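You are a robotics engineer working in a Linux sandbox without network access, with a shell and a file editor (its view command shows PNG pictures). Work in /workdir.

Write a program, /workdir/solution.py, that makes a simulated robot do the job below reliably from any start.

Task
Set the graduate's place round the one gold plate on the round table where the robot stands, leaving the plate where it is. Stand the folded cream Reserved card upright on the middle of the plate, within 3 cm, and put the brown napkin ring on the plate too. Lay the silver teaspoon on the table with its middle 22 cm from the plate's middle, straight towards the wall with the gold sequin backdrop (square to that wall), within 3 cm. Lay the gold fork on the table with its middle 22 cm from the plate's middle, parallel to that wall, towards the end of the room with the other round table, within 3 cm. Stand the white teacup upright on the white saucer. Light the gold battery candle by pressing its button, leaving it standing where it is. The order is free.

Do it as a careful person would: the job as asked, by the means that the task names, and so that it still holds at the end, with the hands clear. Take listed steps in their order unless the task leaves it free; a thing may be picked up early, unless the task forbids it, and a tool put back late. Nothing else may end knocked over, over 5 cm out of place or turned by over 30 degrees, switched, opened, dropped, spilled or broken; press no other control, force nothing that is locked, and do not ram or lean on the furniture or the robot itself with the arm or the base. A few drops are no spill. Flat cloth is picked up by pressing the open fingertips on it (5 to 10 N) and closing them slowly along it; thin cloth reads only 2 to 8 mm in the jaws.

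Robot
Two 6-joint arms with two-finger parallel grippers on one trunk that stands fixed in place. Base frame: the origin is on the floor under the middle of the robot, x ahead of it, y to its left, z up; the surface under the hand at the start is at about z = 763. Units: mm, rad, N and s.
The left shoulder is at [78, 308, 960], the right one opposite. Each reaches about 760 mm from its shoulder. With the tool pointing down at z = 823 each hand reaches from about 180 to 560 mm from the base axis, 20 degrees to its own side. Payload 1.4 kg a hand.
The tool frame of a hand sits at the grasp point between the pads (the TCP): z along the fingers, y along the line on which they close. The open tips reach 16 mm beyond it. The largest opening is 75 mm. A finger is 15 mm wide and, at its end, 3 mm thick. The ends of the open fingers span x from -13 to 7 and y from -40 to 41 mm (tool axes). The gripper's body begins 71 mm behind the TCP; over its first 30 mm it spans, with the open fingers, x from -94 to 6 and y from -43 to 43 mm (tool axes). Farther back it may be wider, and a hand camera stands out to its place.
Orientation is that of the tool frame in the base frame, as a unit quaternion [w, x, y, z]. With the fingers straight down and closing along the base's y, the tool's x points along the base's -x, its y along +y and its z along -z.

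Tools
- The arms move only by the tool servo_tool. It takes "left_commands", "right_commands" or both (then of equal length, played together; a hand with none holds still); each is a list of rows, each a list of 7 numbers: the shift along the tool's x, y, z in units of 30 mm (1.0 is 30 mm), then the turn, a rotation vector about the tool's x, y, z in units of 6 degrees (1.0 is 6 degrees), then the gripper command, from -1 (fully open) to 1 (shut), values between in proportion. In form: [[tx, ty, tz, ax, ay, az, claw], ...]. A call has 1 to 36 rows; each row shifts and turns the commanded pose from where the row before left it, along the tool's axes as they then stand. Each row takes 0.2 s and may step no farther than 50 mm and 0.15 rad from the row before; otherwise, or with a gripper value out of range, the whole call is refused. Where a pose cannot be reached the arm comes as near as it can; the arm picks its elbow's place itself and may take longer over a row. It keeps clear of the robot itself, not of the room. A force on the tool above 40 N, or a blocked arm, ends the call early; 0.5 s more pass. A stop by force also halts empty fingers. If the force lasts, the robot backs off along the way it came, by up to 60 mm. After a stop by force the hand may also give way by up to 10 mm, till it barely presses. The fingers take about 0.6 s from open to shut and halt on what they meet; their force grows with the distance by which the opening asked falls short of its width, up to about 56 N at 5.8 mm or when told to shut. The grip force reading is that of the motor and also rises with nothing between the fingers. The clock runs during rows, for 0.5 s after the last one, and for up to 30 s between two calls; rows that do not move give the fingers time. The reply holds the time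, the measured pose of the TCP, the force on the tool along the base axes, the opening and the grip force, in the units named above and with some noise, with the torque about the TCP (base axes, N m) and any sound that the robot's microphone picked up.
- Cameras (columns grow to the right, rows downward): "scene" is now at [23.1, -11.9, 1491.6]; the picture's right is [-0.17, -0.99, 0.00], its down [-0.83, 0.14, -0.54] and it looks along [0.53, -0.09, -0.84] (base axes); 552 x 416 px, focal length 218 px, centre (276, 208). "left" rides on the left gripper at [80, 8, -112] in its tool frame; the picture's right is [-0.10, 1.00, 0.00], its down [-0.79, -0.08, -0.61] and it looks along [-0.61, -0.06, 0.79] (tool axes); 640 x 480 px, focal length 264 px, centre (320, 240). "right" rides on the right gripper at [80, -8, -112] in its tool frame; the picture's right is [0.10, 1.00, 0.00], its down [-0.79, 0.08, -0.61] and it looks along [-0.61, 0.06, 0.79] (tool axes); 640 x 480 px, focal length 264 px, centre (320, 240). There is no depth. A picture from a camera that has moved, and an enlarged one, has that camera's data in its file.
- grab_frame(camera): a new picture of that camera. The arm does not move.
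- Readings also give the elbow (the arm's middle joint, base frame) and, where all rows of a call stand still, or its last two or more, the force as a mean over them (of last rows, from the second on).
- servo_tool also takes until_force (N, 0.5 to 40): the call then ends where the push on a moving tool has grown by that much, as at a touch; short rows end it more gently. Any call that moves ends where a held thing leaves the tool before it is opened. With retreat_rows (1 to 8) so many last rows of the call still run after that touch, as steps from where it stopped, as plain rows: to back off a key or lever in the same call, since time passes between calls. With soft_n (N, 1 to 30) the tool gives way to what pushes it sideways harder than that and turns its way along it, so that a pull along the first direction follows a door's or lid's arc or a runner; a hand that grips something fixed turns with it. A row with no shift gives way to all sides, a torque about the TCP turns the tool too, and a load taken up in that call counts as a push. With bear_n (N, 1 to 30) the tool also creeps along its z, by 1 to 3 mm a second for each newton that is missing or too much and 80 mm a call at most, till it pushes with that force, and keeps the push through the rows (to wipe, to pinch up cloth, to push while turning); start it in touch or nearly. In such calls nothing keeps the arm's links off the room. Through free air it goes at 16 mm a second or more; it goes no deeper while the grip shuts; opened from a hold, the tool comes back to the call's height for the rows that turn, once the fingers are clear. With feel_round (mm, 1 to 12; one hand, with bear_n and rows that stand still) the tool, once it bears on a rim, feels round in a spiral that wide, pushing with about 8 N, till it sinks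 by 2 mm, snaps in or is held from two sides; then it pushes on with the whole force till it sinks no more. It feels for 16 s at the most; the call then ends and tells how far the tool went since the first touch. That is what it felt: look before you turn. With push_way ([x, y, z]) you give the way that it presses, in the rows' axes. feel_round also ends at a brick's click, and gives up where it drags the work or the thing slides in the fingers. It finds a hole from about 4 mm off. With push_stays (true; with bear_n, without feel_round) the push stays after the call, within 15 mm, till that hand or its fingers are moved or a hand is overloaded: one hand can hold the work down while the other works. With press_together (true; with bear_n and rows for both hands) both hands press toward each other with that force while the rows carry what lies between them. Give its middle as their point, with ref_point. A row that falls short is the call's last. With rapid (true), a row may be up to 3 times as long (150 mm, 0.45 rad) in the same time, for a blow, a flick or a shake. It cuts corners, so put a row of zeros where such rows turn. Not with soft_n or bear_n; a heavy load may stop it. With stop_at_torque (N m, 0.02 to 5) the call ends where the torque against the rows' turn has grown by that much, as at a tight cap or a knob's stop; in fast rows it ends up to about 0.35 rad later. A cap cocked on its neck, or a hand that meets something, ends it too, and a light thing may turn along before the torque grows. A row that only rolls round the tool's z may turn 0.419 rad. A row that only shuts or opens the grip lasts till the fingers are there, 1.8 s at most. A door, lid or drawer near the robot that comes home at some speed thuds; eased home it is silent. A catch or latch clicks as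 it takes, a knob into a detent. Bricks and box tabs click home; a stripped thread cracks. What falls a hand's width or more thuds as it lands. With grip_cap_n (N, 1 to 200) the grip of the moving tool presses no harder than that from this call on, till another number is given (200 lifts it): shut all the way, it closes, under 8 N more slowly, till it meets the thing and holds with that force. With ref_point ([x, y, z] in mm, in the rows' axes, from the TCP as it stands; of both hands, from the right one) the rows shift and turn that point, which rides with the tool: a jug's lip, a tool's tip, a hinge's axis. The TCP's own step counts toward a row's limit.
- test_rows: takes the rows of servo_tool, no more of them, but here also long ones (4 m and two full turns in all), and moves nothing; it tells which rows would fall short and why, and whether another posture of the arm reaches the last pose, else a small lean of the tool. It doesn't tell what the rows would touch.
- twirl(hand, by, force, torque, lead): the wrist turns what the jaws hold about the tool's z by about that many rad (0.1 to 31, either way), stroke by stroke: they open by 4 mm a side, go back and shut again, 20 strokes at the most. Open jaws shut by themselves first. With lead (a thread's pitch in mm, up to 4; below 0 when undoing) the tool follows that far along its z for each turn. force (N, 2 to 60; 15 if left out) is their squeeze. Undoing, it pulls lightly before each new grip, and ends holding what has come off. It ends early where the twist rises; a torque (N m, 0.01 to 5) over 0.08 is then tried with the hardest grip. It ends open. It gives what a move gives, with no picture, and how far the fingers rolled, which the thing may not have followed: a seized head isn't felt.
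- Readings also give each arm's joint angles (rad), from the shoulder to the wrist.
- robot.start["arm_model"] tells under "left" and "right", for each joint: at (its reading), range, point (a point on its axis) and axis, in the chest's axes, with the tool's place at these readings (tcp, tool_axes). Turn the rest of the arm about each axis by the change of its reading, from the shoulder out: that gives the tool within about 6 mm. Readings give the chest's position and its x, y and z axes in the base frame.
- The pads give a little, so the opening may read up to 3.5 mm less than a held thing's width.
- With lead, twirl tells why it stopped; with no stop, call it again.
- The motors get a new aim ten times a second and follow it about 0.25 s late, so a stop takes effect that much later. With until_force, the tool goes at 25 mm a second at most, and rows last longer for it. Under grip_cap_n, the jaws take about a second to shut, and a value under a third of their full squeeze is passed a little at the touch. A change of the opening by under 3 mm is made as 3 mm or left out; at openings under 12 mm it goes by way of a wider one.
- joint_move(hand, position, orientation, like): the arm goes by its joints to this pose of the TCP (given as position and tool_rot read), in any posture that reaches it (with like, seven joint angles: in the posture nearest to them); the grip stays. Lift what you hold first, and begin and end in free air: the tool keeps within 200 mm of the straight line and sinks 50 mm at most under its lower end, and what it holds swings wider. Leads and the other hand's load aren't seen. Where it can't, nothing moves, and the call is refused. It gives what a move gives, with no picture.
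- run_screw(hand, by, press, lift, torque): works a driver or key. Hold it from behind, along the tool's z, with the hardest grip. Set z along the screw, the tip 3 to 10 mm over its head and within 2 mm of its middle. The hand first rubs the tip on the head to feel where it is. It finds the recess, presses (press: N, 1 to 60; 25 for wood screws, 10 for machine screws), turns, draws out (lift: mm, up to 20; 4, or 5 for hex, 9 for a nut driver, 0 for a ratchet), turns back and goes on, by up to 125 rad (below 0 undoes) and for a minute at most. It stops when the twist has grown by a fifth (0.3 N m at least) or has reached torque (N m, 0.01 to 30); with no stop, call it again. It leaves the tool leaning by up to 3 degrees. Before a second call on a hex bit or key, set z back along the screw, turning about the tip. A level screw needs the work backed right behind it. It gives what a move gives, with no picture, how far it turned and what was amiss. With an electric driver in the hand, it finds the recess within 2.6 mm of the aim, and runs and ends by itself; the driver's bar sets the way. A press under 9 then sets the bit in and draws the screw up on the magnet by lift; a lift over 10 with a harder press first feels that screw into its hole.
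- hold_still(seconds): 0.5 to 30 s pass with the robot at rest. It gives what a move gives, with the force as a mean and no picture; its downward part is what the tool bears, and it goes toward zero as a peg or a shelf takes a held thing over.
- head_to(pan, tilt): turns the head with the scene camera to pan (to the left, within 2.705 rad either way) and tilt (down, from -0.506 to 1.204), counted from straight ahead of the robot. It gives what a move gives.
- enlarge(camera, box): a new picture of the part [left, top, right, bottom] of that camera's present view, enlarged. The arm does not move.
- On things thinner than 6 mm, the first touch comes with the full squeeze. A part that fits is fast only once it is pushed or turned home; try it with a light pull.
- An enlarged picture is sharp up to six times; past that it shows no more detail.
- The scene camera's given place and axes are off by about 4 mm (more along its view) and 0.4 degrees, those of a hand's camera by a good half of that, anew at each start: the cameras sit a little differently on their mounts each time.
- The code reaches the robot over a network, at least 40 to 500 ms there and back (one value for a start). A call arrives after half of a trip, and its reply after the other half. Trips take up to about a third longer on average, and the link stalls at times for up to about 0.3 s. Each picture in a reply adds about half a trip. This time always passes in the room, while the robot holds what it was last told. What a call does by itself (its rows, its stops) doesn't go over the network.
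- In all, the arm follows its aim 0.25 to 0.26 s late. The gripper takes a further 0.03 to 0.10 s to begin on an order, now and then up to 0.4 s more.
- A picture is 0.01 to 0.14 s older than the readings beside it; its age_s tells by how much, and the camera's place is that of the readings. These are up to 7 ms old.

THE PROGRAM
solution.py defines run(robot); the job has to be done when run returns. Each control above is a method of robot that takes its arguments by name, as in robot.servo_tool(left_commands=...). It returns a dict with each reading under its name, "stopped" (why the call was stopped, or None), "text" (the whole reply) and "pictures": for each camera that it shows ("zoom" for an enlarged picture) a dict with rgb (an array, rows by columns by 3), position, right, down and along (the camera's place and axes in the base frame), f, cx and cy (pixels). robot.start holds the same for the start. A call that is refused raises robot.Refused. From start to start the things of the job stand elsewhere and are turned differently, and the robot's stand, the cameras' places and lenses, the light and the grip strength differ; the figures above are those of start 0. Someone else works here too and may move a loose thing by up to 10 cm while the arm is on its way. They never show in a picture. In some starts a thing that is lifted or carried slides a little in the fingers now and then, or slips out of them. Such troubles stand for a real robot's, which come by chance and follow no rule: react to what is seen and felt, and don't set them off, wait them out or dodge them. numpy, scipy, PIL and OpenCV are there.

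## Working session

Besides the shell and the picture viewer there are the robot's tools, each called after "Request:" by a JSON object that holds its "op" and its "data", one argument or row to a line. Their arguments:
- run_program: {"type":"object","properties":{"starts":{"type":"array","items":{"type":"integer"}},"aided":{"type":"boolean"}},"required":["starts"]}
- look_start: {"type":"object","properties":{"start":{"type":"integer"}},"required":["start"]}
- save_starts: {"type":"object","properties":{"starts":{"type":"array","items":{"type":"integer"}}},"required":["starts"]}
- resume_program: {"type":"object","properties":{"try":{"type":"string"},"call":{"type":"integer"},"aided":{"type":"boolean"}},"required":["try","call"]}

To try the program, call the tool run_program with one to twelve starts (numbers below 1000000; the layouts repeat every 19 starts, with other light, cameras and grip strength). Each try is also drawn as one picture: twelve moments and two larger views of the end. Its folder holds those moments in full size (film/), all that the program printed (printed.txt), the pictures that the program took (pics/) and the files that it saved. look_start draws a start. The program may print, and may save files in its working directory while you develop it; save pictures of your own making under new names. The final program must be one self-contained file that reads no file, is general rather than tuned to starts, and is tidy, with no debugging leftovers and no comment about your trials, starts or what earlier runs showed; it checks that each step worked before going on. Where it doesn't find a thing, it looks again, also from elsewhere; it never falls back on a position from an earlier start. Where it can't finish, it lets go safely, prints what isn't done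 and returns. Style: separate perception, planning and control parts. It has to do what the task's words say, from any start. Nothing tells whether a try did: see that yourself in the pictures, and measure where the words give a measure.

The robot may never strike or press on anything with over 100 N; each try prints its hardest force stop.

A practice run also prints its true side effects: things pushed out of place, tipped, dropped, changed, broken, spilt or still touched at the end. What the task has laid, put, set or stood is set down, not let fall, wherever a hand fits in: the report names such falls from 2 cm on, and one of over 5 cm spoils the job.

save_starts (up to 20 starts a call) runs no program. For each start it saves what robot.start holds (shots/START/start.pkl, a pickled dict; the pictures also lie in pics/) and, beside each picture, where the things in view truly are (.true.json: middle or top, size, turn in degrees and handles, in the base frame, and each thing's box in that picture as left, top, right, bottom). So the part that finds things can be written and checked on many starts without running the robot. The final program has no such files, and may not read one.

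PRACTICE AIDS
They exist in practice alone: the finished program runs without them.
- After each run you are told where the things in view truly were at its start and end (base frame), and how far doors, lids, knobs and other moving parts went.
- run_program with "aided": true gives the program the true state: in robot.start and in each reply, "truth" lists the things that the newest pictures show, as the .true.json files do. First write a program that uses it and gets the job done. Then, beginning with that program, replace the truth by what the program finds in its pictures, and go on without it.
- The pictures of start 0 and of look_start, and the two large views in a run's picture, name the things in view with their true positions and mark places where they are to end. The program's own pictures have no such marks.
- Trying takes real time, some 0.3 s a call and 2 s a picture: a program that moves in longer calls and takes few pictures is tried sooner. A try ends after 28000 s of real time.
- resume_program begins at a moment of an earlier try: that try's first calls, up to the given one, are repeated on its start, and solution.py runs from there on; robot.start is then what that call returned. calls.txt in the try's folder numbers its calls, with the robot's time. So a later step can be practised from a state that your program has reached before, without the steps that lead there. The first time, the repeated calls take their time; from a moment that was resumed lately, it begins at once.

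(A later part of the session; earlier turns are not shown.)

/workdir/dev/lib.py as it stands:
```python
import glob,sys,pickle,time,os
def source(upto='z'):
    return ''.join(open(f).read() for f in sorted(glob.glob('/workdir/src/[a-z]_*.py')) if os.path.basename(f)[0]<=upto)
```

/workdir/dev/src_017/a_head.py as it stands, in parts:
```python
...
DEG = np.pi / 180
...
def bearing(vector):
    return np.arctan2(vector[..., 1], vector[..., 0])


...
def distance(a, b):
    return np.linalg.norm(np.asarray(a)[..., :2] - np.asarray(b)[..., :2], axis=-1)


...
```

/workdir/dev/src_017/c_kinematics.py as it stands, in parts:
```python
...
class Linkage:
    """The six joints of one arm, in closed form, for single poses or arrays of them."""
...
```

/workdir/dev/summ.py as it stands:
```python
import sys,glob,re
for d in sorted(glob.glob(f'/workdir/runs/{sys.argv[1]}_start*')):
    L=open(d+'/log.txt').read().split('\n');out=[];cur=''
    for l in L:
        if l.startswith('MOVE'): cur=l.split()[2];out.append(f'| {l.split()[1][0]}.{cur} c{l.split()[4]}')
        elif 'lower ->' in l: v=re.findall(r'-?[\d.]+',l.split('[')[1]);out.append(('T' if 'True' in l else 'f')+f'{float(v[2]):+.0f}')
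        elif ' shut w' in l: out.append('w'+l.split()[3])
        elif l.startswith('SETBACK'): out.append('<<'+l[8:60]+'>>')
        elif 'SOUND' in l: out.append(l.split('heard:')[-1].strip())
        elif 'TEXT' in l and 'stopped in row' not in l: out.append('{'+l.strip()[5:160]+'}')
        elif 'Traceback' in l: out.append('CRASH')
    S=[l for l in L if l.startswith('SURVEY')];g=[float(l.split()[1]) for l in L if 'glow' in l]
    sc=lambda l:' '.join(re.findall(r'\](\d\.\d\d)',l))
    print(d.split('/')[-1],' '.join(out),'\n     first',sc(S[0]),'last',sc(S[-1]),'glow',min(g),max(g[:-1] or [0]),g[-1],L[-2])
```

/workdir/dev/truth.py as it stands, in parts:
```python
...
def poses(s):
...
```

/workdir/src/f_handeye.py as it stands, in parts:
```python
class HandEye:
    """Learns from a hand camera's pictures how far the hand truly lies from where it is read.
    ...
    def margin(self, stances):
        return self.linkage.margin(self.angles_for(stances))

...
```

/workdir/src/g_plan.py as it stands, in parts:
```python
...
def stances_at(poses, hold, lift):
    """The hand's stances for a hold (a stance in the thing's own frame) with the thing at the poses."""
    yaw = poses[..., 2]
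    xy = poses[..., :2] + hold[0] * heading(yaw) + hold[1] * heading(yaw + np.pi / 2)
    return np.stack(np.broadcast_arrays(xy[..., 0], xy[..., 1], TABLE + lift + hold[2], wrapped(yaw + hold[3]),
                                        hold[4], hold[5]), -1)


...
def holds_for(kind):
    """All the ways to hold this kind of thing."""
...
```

```bash
cd /workdir/dev && python3 summ.py 018 | grep -v "^ " | cut -c1-520; grep -h "other table" ../runs/018*/log.txt | tr '\n' ';'; for s in 52 57; do echo; echo == $s; grep -n "" ../runs/018_start$s/log.txt | sed -n '/MOVE .* cup/,$p' | grep "MOVE\|SURVEY\|confirm.*\(cup\|saucer\)\|SETB" | cut -c1-250 | head -14; done; grep -n -B12 -A8 "STOP.*40 N" ../runs/018_start37/log.txt | cut -c1-200
```

```text
018_start29 | l.card c0.3 f-1 w12.8 w0.0 <<test drop at r 189>> | l.ring c1.1 f-1 w45.0 w0.0 <<test drop at r 173>> | r.ring c1.3 f-1 w44.2 T-1 | l.fork c4.9 T+1 w8.8 T+1 | r.spoon c0.2 T-2 w5.2 f-4 | r.cup c0.4 f+1 w4.4 w0.0 <<test drop at r 36>> | r.cup c0.4 f-4 w4.6 T-3 click T-1 
018_start37 | l.card c0.4 f+0 w13.3 <<the left arm was stopped: stopped in row 4 (left han>> | l.card c0.4 f+0 w14.0 T+2 | l.ring c0.9 f-0 w44.6 w0.0 <<test drop at r 104>> | r.ring c1.7 f-1 w45.4 T-1 | l.fork c0.4 T+2 w8.6 T-0 | r.spoon c0.1 T-1 w5.0 T-3 | r.cup c0.2 f+0 w4.3 w0.0 <<test drop at r 55>> | r.cup c0.2 <<the cup is not where it was>> | r.cup c0.2 f-2 w0.0 <<the cup is not in the grip>> | r.cup c0.2 f-1 w0.0 <<the cup is not in the grip>> | r.cup c0.2 f-2 w0.0 <<the cup is not in the grip>> | r.cup c0.
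018_start52 | l.card c0.6 f-0 w15.0 w0.0 <<test drop at r 160>> | r.card c0.0 f+1 w15.3 <<the right arm was stopped: stopped in row 3 (right h>> | r.card c0.0 <<the card is not where it was>> | r.card c0.0 f+1 w19.7 <<the right arm was stopped: stopped in row 3 (right h>> <<the right arm was stopped: stopped in row 1 (right h>> | r.card c0.0 f-0 w15.3 <<the right arm was stopped: stopped in row 3 (right h>> | r.card c0.0 f-3 w17.3 T+10 | l.ring c2.9 f-1 w44.2 w0.0 <<test drop at r 162>> | r.ring c1.7 f+1 w44.5 f-5 
018_start53 | l.card c0.4 f+0 w14.9 w0.0 <<test drop at r 172>> | l.card c0.3 <<the card is not where it was>> | l.card c0.4 f+0 w20.8 <<the left arm was stopped: stopped in row 4 (left han>> | l.ring c1.3 f-4 w45.1 w0.0 <<test drop at r 102>> | l.ring c2.1 f-1 w44.9 f-7 | r.spoon c0.2 T-3 w5.2 T-1 | r.cup c0.0 <<the cup is not where it was>> | r.cup c0.3 f+1 w4.6 T-0 click T+1 
018_start54 | l.card c0.4 f-4 w16.9 w0.0 <<test drop at r 176>> | l.ring c0.7 f-4 w44.9 w0.0 <<test drop at r 109>> | r.ring c1.6 f-0 w45.0 T-1 | r.spoon c0.1 T-4 w5.5 <<the right arm was stopped: stopped in row 8 (right h>> | r.spoon c0.8 T-2 w5.1 T-2 | r.cup c0.0 f-0 w4.6 w0.0 <<test drop at r 28>> | r.cup c0.0 f-2 w5.1 f-4 click T+1 
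018_start55 | l.card c0.4 f+0 w16.2 w0.0 <<test drop at r 176>> | r.card c0.4 <<the card is not where it was>> | r.card c0.4 f-2 w26.2 <<the right arm was stopped: stopped in row 3 (right h>> T+24 | l.ring c0.9 f-1 w44.3 w0.3 <<test drop at r 137>> | r.ring c2.5 f-2 w44.2 f-8 | r.spoon c1.2 T-4 w5.4 T-2 | r.cup c0.0 f-0 w4.0 w0.0 <<test drop at r 95>> click T-0 
018_start57 | l.card c0.3 f-3 w17.7 w0.0 <<test drop at r 168>> | l.ring c3.8 f+0 w44.3 w0.0 <<test drop at r 157>> | r.ring c2.0 f+1 w44.6 f-4 | r.spoon c0.2 T-2 w5.3 <<the right arm was stopped: stopped in row 5 (right h>> | r.spoon c0.2 T-2 w5.3 T-3 | r.cup c0.2 f-1 w3.4 w0.0 <<test drop at r 43>> click T+1 
018_start58 | r.card c0.3 f-1 w18.0 w0.0 <<test drop at r 176>> | r.card c0.0 <<the card is not where it was>> | r.card c0.0 f+1 w17.7 <<the right arm was stopped: stopped in row 10 (right >> | r.card c0.0 f-0 w18.6 T-3 | l.ring c1.0 f-1 w45.2 w0.0 <<test drop at r 124>> | r.ring c2.2 f-1 w45.8 f-5 | l.fork c0.4 T+2 w8.7 T-1 | r.spoon c0.1 T-2 w5.2 <<the right arm was stopped: stopped in row 3 (right h>> | r.spoon c0.1 T-2 w5.2 <<the right arm was stopped: stopped in row 3 (right h>> | r.spoon c0.2 T-2 w4.9 T-2 | r
   other table 5 36;   other table 5 35;   other table 5 34;   other table 5 34;   other table 5 36;   other table 5 36;   other table 5 35;   other table 5 35;
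== 52
310:MOVE right cup cost 0.4 [-39.4  -6.9  41.  100.   35.   -7. ] [ 669.4 -449.7  270. ]
328:SETBACK test drop at r 39
332:   confirm 395 cup 0.23 [ 668.5 -469. ] -> None
333:   confirm 396 cup 0.21 [ 627.9 -454.9] -> None
334:   confirm 397 cup 0.17 [ 653.5 -409. ] -> None
335:   confirm 403 cup 0.26 [ 657.5 -461.4] -> None
336:   confirm 404 cup 0.15 [ 649.  -401.8] -> None
337:   confirm 410 cup 0.26 [ 667.6 -469.9] -> None
338:   confirm 411 cup 0.20 [ 627.  -458.9] -> None
339:   confirm 412 cup 0.16 [ 655.8 -413.9] -> None
340:SURVEY 412 plate[ 429 -204    0]0.82 candle[ 660 -172 -179]0.84 saucer[ 669 -450    0]0.78 card[ 439 -199  -13]0.93 ring[ 416 -276   17]0.75 fork[588 -49 -31]0.58 cup[ 646 -474  -90]0.00 spoon[ 591 -359   29]0.53
357:   confirm 434 cup 0.23 [ 668.2 -470.7] -> None
358:   confirm 435 cup 0.18 [ 628.  -456.5] -> None
359:   confirm 436 cup 0.16 [ 653.4 -408.8] -> None

== 57
233:MOVE right cup cost 0.2 [ 15.7  36.9  41.  160.   25.    7. ] [ 643.1 -380.7  140. ]
251:SETBACK test drop at r 43
258:   confirm 346 cup 0.24 [ 630.4 -414.3] -> None
259:   confirm 347 cup 0.16 [ 609.3 -334.6] -> None
260:   confirm 348 cup 0.16 [ 603.8 -359.1] -> None
261:   confirm 349 cup 0.13 [ 579.5 -194.5] -> None
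266:   confirm 359 cup 0.24 [ 622.9 -398.7] -> None
267:   confirm 360 cup 0.14 [ 620.3 -339.6] -> None
271:   confirm 369 cup 0.25 [ 638.3 -403.3] -> None
272:   confirm 370 cup 0.17 [ 630.5 -343.9] -> None
273:   confirm 371 cup 0.13 [ 591.4 -353.4] -> None
274:SURVEY 371 plate[ 429 -101    0]0.80 candle[ 650  -96 -179]0.85 saucer[ 643 -381   -1]0.77 card[ 530   33 -184]0.00 ring[ 399  -36 -368]0.65 fork[478 237   0]0.72 cup[ 628 -415 -219]0.00 spoon[ 586 -254   20]0.63
295:   confirm 397 cup 0.23 [ 631.2 -413.7] -> None
296:   confirm 398 cup 0.18 [ 626.8 -342.9] -> None
32-    52 open w 46.1
33-    53 l at [519.  67. 877.   0.  30.  -0.] miss [-0.1 -2.2 -1.9] lead [ 0.   0.9 -0.4  0.6] m 0.35 w 46.1
34-   look 55 innov [-0.2  0.3  0.3  2.  -4.6  0.6] plate:0.00[-0.3  0.1] candle:0.78[-0.8  0.7] ring:0.84[1.5 0.1] card:0.76[-0.8  0.5]
35-    56 l at [548.  71. 834.   0.  30.   0.] miss [1.5 0.6 1. ] lead [ 0.3  0.6 -0.4 -0.2] m 0.33 w 46.1
36-   look 58 innov [ 0.1  0.1  0.1 -0.3 -1.3 -0.1] plate:0.00[0.  0.1] candle:0.77[-1.   1.9] ring:0.82[1.2 0.4] card:0.83[-0.1  0.2]
37-    59 l at [546.  69. 811.  -0.  30.   0.] miss [-0.3 -1.   0.3] lead [-0.   0.6  0.7 -0.5] m 0.35 w 46.1
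38-    60 l at [547.  71. 805.   0.  30.   0.] miss [-0.2  1.1 -2.1] lead [ 0.2  0.4  0.6 -0.4] m 0.36 w 46.1
39-    61 l at [547.  70. 802.   0.  30.   0.] miss [0.4 0.3 0.9] lead [-0.1  0.6  0.6 -0.4] m 0.36 w 46.1
40-    62 l at [546.  69. 799.   0.  30.  -0.] miss [-0.5 -0.9  0.4] lead [ 0.   0.6  0.7 -0.6] m 0.36 w 46.1
41-   lower -> False [-0.5 -0.9  0.4]
42-    63 shut w 13.3 16.3 [549.4  66.6 801.6  -0.2  30.9  -0.6]
43-   TEXT 64 ['stopped in row 4 (left hand): the force on the tool passed its limit at 40 N (the readings are from after the stop); the commanded pose is now the measured one']
44:   STOP 64 stopped in row 4 (left hand): the force on the tool passed its limit at 40 N (the readings are from after the stop); the commanded pose is now the measured one
45-SETBACK the left arm was stopped: stopped in row 4 (left hand): the force on the tool passed its limit at 40 N (the readings are from after the stop); the commanded pose is now the measured one
46-    66 open w 36.0
47-    67 l at [545.  71. 850.  -0.  29.   0.] miss [ -2.    1.3 -10.5] lead [-0.  -1.6 -0.7  0.6] m 0.32 w 36.0
48-    68 l at [148. 551. 990.  68.  16.   1.] miss [-1.7  0.6  5.2] lead [ 0.6 -0.6  0.5  0.4] m 0.41 w 36.0
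49-   confirm 71 card 0.74 [547.7  69. ] -> (0.88, array([549.9,  70.3,   5.4]))
50-SURVEY 71 plate[ 393 -144   -8]0.77 candle[ 611 -136 -180]0.85 saucer[ 621 -483    1]0.84 card[550  70   5]0.88 ring[620 145   8]0.90 fork[430 250   0]0.73 cup[ 477 -608 -128]0.65 spoon[ 367 -471  
51-   glow -0.18
52-LIT 72 False
```

```bash
cd /workdir/dev && cat > t_radial.py <<'E'
from lib import *
exec(source('g'))
from truth import poses
np.set_printoptions(precision=0,suppress=True,linewidth=220)
K={"L":HandEye(Linkage(1)),"R":HandEye(Linkage(-1))}
for s in range(19):
    P=poses(s);c=P['card'];pl=P['plate'][:2];b=bearing(c[:2]-pl);out=f'{s} card {c[:2]} plate {pl} bearing {b/DEG:.0f} d {distance(c,pl):.0f}'
    for h,k in K.items():
      for yaw in (b,35*DEG):
        best=(-9,)
        for hold in holds_for('card'):
            poses_=np.vstack([np.linspace(c,[*c[:2],yaw],4),np.linspace([*c[:2],yaw],[*pl,yaw],4)])
            m=k.margin(stances_at(poses_,hold,10)).min()
            best=max(best,(round(m,2),round(hold[4]/DEG)))
        out+=f' | {h} {best[0]:.2f} lean {best[1]}'
    print(out)
E
python3 t_radial.py
```

```text
0 card [586. 103.] plate [ 431. -106.] bearing 53 d 260 | L 0.04 lean 5 | L 0.04 lean 50 | R 0.21 lean 60 | R 0.18 lean 60
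1 card [488.  45.] plate [ 361. -177.] bearing 60 d 256 | L 0.04 lean 0 | L 0.04 lean 15 | R 0.25 lean 30 | R 0.22 lean 30
2 card [523.  56.] plate [ 396. -141.] bearing 57 d 234 | L 0.04 lean 5 | L 0.04 lean 30 | R 0.26 lean 40 | R 0.23 lean 35
3 card [460.  53.] plate [ 361. -177.] bearing 67 d 250 | L -0.05 lean 0 | L 0.04 lean 15 | R 0.28 lean 25 | R 0.26 lean 25
4 card [568.  87.] plate [ 431. -106.] bearing 55 d 237 | L 0.04 lean 5 | L 0.04 lean 50 | R 0.23 lean 55 | R 0.20 lean 55
5 card [516.  55.] plate [ 396. -212.] bearing 66 d 293 | L -0.02 lean 0 | L 0.04 lean 25 | R 0.27 lean 40 | R 0.23 lean 35
6 card [577.  76.] plate [ 396. -141.] bearing 50 d 283 | L 0.04 lean 5 | L 0.04 lean 30 | R 0.19 lean 50 | R 0.16 lean 50
7 card [474.  78.] plate [ 396. -141.] bearing 70 d 232 | L -0.02 lean 0 | L 0.04 lean 30 | R 0.29 lean 40 | R 0.26 lean 35
8 card [438.  42.] plate [ 361. -177.] bearing 71 d 232 | L -0.12 lean 0 | L 0.04 lean 15 | R 0.30 lean 20 | R 0.29 lean 20
9 card [484.  55.] plate [ 361. -177.] bearing 62 d 263 | L 0.04 lean 0 | L 0.04 lean 15 | R 0.26 lean 30 | R 0.22 lean 30
10 card [509. 113.] plate [ 431. -106.] bearing 70 d 232 | L 0.04 lean 0 | L 0.04 lean 50 | R 0.29 lean 55 | R 0.23 lean 50
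11 card [538. 120.] plate [ 431. -106.] bearing 65 d 250 | L 0.04 lean 0 | L 0.04 lean 50 | R 0.24 lean 60 | R 0.20 lean 55
12 card [438.  42.] plate [ 361. -177.] bearing 71 d 232 | L -0.12 lean 0 | L 0.04 lean 15 | R 0.30 lean 20 | R 0.29 lean 20
13 card [564.   0.] plate [ 396. -212.] bearing 52 d 270 | L 0.04 lean 5 | L 0.04 lean 25 | R 0.25 lean 35 | R 0.23 lean 35
14 card [539.  83.] plate [ 431. -177.] bearing 67 d 282 | L 0.04 lean 0 | L 0.04 lean 40 | R 0.29 lean 50 | R 0.23 lean 45
15 card [605. 108.] plate [ 431. -106.] bearing 51 d 276 | L 0.04 lean 10 | L 0.04 lean 50 | R 0.13 lean 60 | R 0.13 lean 60
16 card [566.  91.] plate [ 396. -141.] bearing 54 d 288 | L 0.04 lean 5 | L 0.04 lean 30 | R 0.19 lean 50 | R 0.16 lean 50
17 card [534.  46.] plate [ 396. -141.] bearing 54 d 232 | L 0.04 lean 5 | L 0.04 lean 30 | R 0.25 lean 40 | R 0.22 lean 40
18 card [554.  71.] plate [ 396. -141.] bearing 53 d 264 | L 0.04 lean 5 | L 0.04 lean 30 | R 0.22 lean 45 | R 0.19 lean 45
```

```bash
cd /workdir; ls; ls dev src; wc -l src/*; cat dev/build.py; cat dev/drop.py
```

```text
dev
pics
runs
shots
solution.py
src
start0
dev:
build.py
drop.py
ed.py
kin.py
lib.py
missed.py
pic.py
probe_fric.py
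probe_lib.py
room_pics.pkl
s.png
sheet.py
sheet0.png
sheet1.png
showconf.py
showlook.py
solution_011_dev.py
solution_011_final.py
src_011
src_017
study.pkl
study.py
study2.py
study3.py
summ.py
t_cup.py
t_dark.py
t_fric.py
t_hand.py
t_held.py
t_hue.py
t_kin.py
t_plan.py
t_plan2.py
t_radial.py
t_ring.py
t_room.py
t_room2.py
t_scene.py
t_support.py
t_tips.py
t_tips2.py
t_tone.py
truth.py
vis.py
wrap.py

src:
a_head.py
b_shapes.py
c_kinematics.py
d_see.py
e_room.py
f_handeye.py
g_plan.py
h_control.py
i_job.py
   50 src/a_head.py
  132 src/b_shapes.py
  103 src/c_kinematics.py
  330 src/d_see.py
   55 src/e_room.py
  234 src/f_handeye.py
  224 src/g_plan.py
  149 src/h_control.py
  209 src/i_job.py
 1486 total
import sys
from lib import source
s=source()
if 'final' not in sys.argv: s+=open('/workdir/dev/wrap.py').read()
if 'drop' in sys.argv: s+=open('/workdir/dev/drop.py').read()
compile(s,'solution.py','exec');open('/workdir/solution.py','w').write(s);print(len(s.split('\n')),'lines')

# ---------------- dev fault injection: let go over the dish's rim on the first carry
_carry = PlaceSetting.carry; _rng = np.random.default_rng()
def _carryf(s, arm, hold, target):
    kind = target.kind
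    if s.tries[kind] > 1 or kind not in ('ring', 'card', 'cup'): return _carry(s, arm, hold, target)
    dish = s.things['saucer' if kind == 'cup' else 'plate']; r = _rng.uniform(*{"cup": (25, 100), "card": (155, 200), "ring": (100, 185)}[kind])
    route = carry_route(arm.eye, kind, hold, arm.stance, stances_at(target.pose, hold, target.lift), s.others(kind))[1]
    arm.follow(route[:1], step=10); arm.settle(route[0], tolerance=6)
    pts = np.vstack([np.linspace(a, b, 80) for a, b in zip(route, route[1:])])
    i = next(i for i, p in enumerate(pts) if distance(pose_in(p, hold), dish.xy) < r)
    arm.follow([route[1]] * (i > 80) + [pts[i]], step=20)
    arm.set_opening(min(75, GRIPS[kind].opening + 10)); arm.rise(30); arm.shut(10)
    raise Setback(f'test drop at r {r:.0f}')
PlaceSetting.carry = _carryf
```

```bash
cd /workdir/src; cat a_head* b_shapes* c_kin*
```

```text
"""Sets the graduate's place round the gold plate.

Parts: shapes (what the things and the hand look like), kinematics (the arms' joints), perception
(finding things in pictures), planning (grasps, goals and routes), control (moving the arms) and the job.
Lengths are in mm and angles in rad. A thing's pose is (x, y, yaw). A hand's stance is
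(x, y, z, yaw, lean, cant): the place of its fingertips, where it heads, how far the fingers
lean forward and how far the jaws are canted sideways.
"""
from collections import Counter
from dataclasses import dataclass, field
from functools import cache, partial

import cv2
import numpy as np
from scipy.ndimage import map_coordinates
from scipy.optimize import least_squares
from scipy.spatial.transform import Rotation

TABLE = 763.0
DEG = np.pi / 180


def heading(angle):
    return np.stack([np.cos(angle), np.sin(angle)], -1)


def bearing(vector):
    return np.arctan2(vector[..., 1], vector[..., 0])


def wrapped(angle, period=2 * np.pi):
    return (angle + period / 2) % period - period / 2


def distance(a, b):
    return np.linalg.norm(np.asarray(a)[..., :2] - np.asarray(b)[..., :2], axis=-1)


def dot(a, b):
    return (a * b).sum(-1)


def ramp(value, zero, one):
    return np.clip((value - zero) / (one - zero), 0, 1)


def turn(rotvec):
    return Rotation.from_rotvec(rotvec).as_matrix()


# ======================================================================== shapes

def rounds(*rings, count=36):
    """Points on level circles, each given as (radius, height)."""
    around = heading(np.arange(count) * 2 * np.pi / count)
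    return np.vstack([np.c_[radius * around, np.full(count, height)] for radius, height in rings])


def strip(stations):
    """Quadrilaterals along x, through stations given as (x, y, half width, height)."""
    return [np.array([[x, y + side * half, z] for x, y, half, z in pair for side in (-1, 1)])
            for pair in zip(stations, stations[1:])]


def block(xs, ys, zs):
    return np.array([[x, y, z] for x in xs for y in ys for z in zs], float)


def densely(parts, spacing):
    """Points about `spacing` apart that fill the lines between each part's corners."""
    points = []
    for part in parts:
        steps = int(np.ptp(part, axis=0).max() / spacing) + 2
        points += [part, np.linspace(part[:, None], part[None], steps).reshape(-1, 3)]
    points = np.vstack(points)
    return points[np.unique(np.round(points / spacing), axis=0, return_index=True)[1]]


@dataclass
class Outline:
    """Convex parts whose joint silhouette stands out in one tone of a picture."""
    tone: str
    band: float
    parts: list


@dataclass
class Shape:
    """Outlines to find a thing by, and upright walls that enclose it.

    A wall (half length, radius, half thickness, height) runs at its radius round a stretch of the thing's x axis.
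    """
    outlines: list
    walls: list = field(default_factory=list)
    period: float = 0.0
    least_score: float = 0.45

    @property
    def points(self):
        return np.vstack([part for outline in self.outlines for part in outline.parts])


CUTLERY = ('fork', 'spoon')
PORTABLE = ('card', 'ring', *CUTLERY, 'cup')
FLOORS = {'table': 0.0, 'plate': 4.0, 'saucer': 6.0}
# How high a thing stands on a dish, by its distance from the dish's middle.
DISH_PROFILES = {'plate': ((90, 115, 140, 162, 180), (FLOORS['plate'], 11, 15, 15, 0)),
                 'saucer': ((14, 55, 70, 90), (FLOORS['saucer'], 15, 14, 0))}
PLATE_RADIUS, CUP_WALL_SLOPE = 165.5, 7 * DEG
BUTTON_OFFSET, BUTTON_HEIGHT = 19.0, 98.0

FORK_BODY = [(-93, 0, 2, 1.5), (-90, 0, 6.5, 1.5), (-82, 0, 9.5, 2), (-42, 0, 7.2, 7), (-7, 0, 4, 11),
             (12, 0, 3.3, 12), (22, 0, 5.7, 9), (34, 0, 11, 4), (42, 0, 12.3, 2), (54, 0, 12.3, 3)]
FORK_TINES = [[(54, 10 * k, 2.2, 3), (74, 9.8 * k, 1.6, 8.5), (93, 9.5 * k, 0.6, 16)]
              for k in (-1, -1 / 3, 1 / 3, 1)]
SPOON_BODY = [(-70, 0, 2, 2), (-66, 0, 4.5, 2), (-42, 0, 4.6, 4), (-4, 0, 3, 10), (24, 0, 2, 13),
              (29, 0, 9, 11.5), (37, 0, 13.3, 10.5), (47, 0, 14.5, 10), (58, 0, 12, 10.5),
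              (66, 0, 7, 11.5), (70, 0, 2, 12)]
CUP_HANDLE = np.array([[45, 0, 50], [54, 0, 52], [62, 0, 48], [65, 0, 39], [61, 0, 29], [50, 0, 22], [36, 0, 18.0]])
CARD_FACES = [np.array([[x, y, z] for x in (-45, 45) for y, z in ((side * 22.5, 0), (0, 56))])
              for side in (-1, 1)]

SHAPES = {
    'plate': Shape([Outline('gold', 12, [rounds((PLATE_RADIUS, 17), count=90)])],
                   [(0, 142, 25, 18), (0, 112, 12, 11)], 0, 0.3),
    'candle': Shape([Outline('gold', 8, [rounds((37.2, 2), (37.2, 96), (34.5, 100))])],
                    [(0, 0, 38, 100), (0, 0, 8, 124)]),
    'card': Shape([Outline('cream', 6, CARD_FACES)], [(34, 0, 24, 19), (38, 0, 16, 38), (43, 0, 8, 56)], np.pi, 0.58),
    'ring': Shape([Outline('brown', 6, [rounds((22.6, 0.5), (22.6, 27.5))])], [(0, 0, 23, 28)]),
    'fork': Shape([Outline('brass', 5, sum(map(strip, [FORK_BODY] + FORK_TINES), []))],
                  [(83, 0, 12, 16)], 2 * np.pi),
    'spoon': Shape([Outline('steel', 4, strip(SPOON_BODY))], [(57, 0, 14, 14)], 2 * np.pi, 0.35),
    'saucer': Shape([Outline('china', 8, [rounds((75, 19), count=60)])], [(0, 0, 75, 20)]),
    'cup': Shape([Outline('china', 8, [rounds((42.8, 61), (40.5, 37), (32, 17), (20, 0))]),
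                  Outline('shade', 3, [rounds((40, 61))])], [(0, 0, 44, 62), (0, 0, 69, 56)], 0, 0.3),
    'flame': Shape([], [(0, 0, 5, 124)]),
    'button': Shape([Outline('shine', 2.5, [rounds((7.3, BUTTON_HEIGHT), count=20)])], [], 0, 0.25),
}


@dataclass
class Thing:
    """A thing at its pose, standing `lift` above the table. With no score it is only believed to be there."""
    kind: str
    pose: np.ndarray
    lift: float = 0.0
    score: float = 0.0

    @property
    def shape(self):
        return SHAPES[self.kind]

    @property
    def xy(self):
        return self.pose[:2]

    def at(self, pose):
        return Thing(self.kind, np.array(pose, float), self.lift, self.score)

    def placed(self, points):
        """Points of the thing's own frame, in the base frame."""
        cos, sin = heading(self.pose[2])
        axes = np.array([[cos, sin, 0], [-sin, cos, 0], [0, 0, 1]])
        return points @ axes + [*self.xy, TABLE + self.lift]


TIP = np.array([6.0, 0.0, 16.0])
WRIST_PARTS = [block((-94, 7), (-46, 46), (-101, -50)), block((-74, -14), (-30, 30), (-185, -101))]
CAMERA_PARTS = [block((-14, 75), (-12, 12), (-125, -115)),
                np.array([[x, y, z] for x, z in ((100, -120), (86, -104), (72, -118), (83, -134))
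                          for y in (-20, 20)], float)]
OPEN_FINGER_EDGES = np.array([[[-27.7, 37.5, -15], [-11.5, 37.5, 8]], [[7, 39.6, 12], [7, 41.8, 0]],
                              [[7, 42.5, -8], [7, 51.7, -32]]])


def finger_parts(opening):
    """The two fingers in the tool frame."""
    profile = ((7, 16, 2.5), (-4, 16, 2.5), (-46, -32, 15), (-46, -52, 24), (7, -52, 24))
    return [np.array([[x, side * (opening / 2 + depth), z] for x, z, thick in profile for depth in (0, thick)])
            for side in (-1, 1)]


# ======================================================================== kinematics

def tool_axes(stance):
    """The tool's axes, as columns, for one stance or an array of them."""
    angles = stance[..., [3, 5, 4]] * [1, 1, -1]
    return Rotation.from_euler('ZXY', angles).as_matrix() * [-1, 1, -1]


@dataclass
class Pose:
    """The place of the fingertips and the tool's axes."""
    tip: np.ndarray
    axes: np.ndarray

    @staticmethod
    def of(stance):
        return Pose(stance[..., :3], tool_axes(stance))

    @staticmethod
    def read(reply, hand):
        axes = Rotation.from_quat(np.roll(reply[hand + '_tool_rot'], -1)).as_matrix()
        return Pose(reply[hand + '_position'] + axes @ TIP, axes)

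    @property
    def stance(self):
        yaw, cant, pitch = Rotation.from_matrix(self.axes * [-1, 1, -1]).as_euler('ZXY')
        return np.r_[self.tip, yaw, -pitch, cant]

    @property
    def tcp(self):
        return self.tip - self.axes @ TIP

    def placed(self, points):
        """Points of the tool frame, in the base frame."""
        return self.tip[..., None, :] + (points - TIP) @ np.swapaxes(self.axes, -1, -2)

    def moved(self, change):
        """The pose turned by change[:3] about the fingertips and shifted by change[3:]."""
        return Pose(self.tip + change[..., 3:], turn(change[..., :3]) @ self.axes)


def pointing(swing, pitch):
    """The unit vector at a bearing and at an angle from straight up."""
    return np.stack([np.cos(swing) * np.sin(pitch), np.sin(swing) * np.sin(pitch), np.cos(pitch) + 0 * swing], -1)


class Linkage:
    """The six joints of one arm, in closed form, for single poses or arrays of them."""
    SHOULDER, UPPER_ARM, FOREARM, ELBOW_KINK, WRIST_LINK = 20.0, 264.0, 252.2, 0.24, 74.0
    LONGEST_SPAN = UPPER_ARM + FOREARM - 0.85
    WRIST = np.array([-44.0, 0.0, -166.0]) - TIP
    LOWEST = np.array([-2.6, -1.54, ELBOW_KINK, -1.536, -1.536, -2.06])
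    HIGHEST = np.array([2.6, 2.06, 3.05, 1.536, 1.536, 2.06])
    MARGIN_SCALE = np.array([1, 1, 0.35, 1, 1, 1])

    def __init__(self, side):
        self.side = side
        self.foot = np.array([60.0, 300.0 * side, 960.0])

    def angles(self, pose):
        """The joint angles for the pose; one that is too far away gets the arm stretched towards it."""
        wrist, along = pose.tip + pose.axes @ self.WRIST, pose.axes[..., 2]
        swing = bearing(wrist - self.foot)
        out, across = pointing(swing, np.pi / 2), pointing(swing + np.pi / 2, np.pi / 2)
        link = np.arctan2(dot(along, out), along[..., 2]) % (2 * np.pi)
        chord = wrist - self.WRIST_LINK * pointing(swing, link) - self.foot - self.SHOULDER * out
        span = np.minimum(np.linalg.norm(chord, axis=-1), self.LONGEST_SPAN)
        pitch = np.arctan2(dot(chord, out), chord[..., 2])

        def corner(near, far):
            return np.arccos(np.clip((near ** 2 + span ** 2 - far ** 2) / (2 * near * span), -1, 1))

        upper = pitch - corner(self.UPPER_ARM, self.FOREARM)
        fore = pitch + corner(self.FOREARM, self.UPPER_ARM) + self.ELBOW_KINK
        fifth = pointing(swing, link + np.pi / 2)
        return np.stack([swing, upper, fore - upper, link - fore, np.arcsin(dot(along, across)),
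                         np.arctan2(dot(fifth, pose.axes[..., 1]), dot(fifth, pose.axes[..., 0]))], -1)

    def chain(self, angles):
        """The hand's pose, and the 6 x 6 matrix of how each joint turns and shifts the fingertips."""
        swing, upper, bend, dip, tilt, roll = np.moveaxis(angles, -1, 0)
        link, across = upper + bend + dip, pointing(swing + np.pi / 2, np.pi / 2)
        shoulder = self.foot + self.SHOULDER * pointing(swing, np.pi / 2)
        elbow = shoulder + self.UPPER_ARM * pointing(swing, upper)
        fourth = elbow + self.FOREARM * pointing(swing, upper + bend - self.ELBOW_KINK)
        wrist = fourth + self.WRIST_LINK * pointing(swing, link)
        along = pointing(swing, link) * np.cos(tilt)[..., None] + across * np.sin(tilt)[..., None]
        fifth = pointing(swing, link + np.pi / 2)
        back = fifth * np.cos(roll)[..., None] - np.cross(along, fifth) * np.sin(roll)[..., None]
        axes = np.stack([back, np.cross(along, back), along], -1)
        tip = wrist - axes @ self.WRIST
        hinges = np.stack([pointing(swing, 0.0), across, across, across, -fifth, -along], -2)
        levers = tip[..., None, :] - np.stack(np.broadcast_arrays(self.foot, shoulder, elbow, fourth, wrist, wrist), -2)
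        return Pose(tip, axes), np.swapaxes(np.concatenate([hinges, np.cross(hinges, levers)], -1), -1, -2)

    def margin(self, angles):
        """How far the tightest joint stays from its limit, or the elbow from being stretched."""
        return (np.minimum(angles - self.LOWEST, self.HIGHEST - angles) * self.MARGIN_SCALE).min(-1)

    def limited(self, angles):
        return np.clip(angles, self.LOWEST + 0.04 / self.MARGIN_SCALE, self.HIGHEST - 0.02)
```

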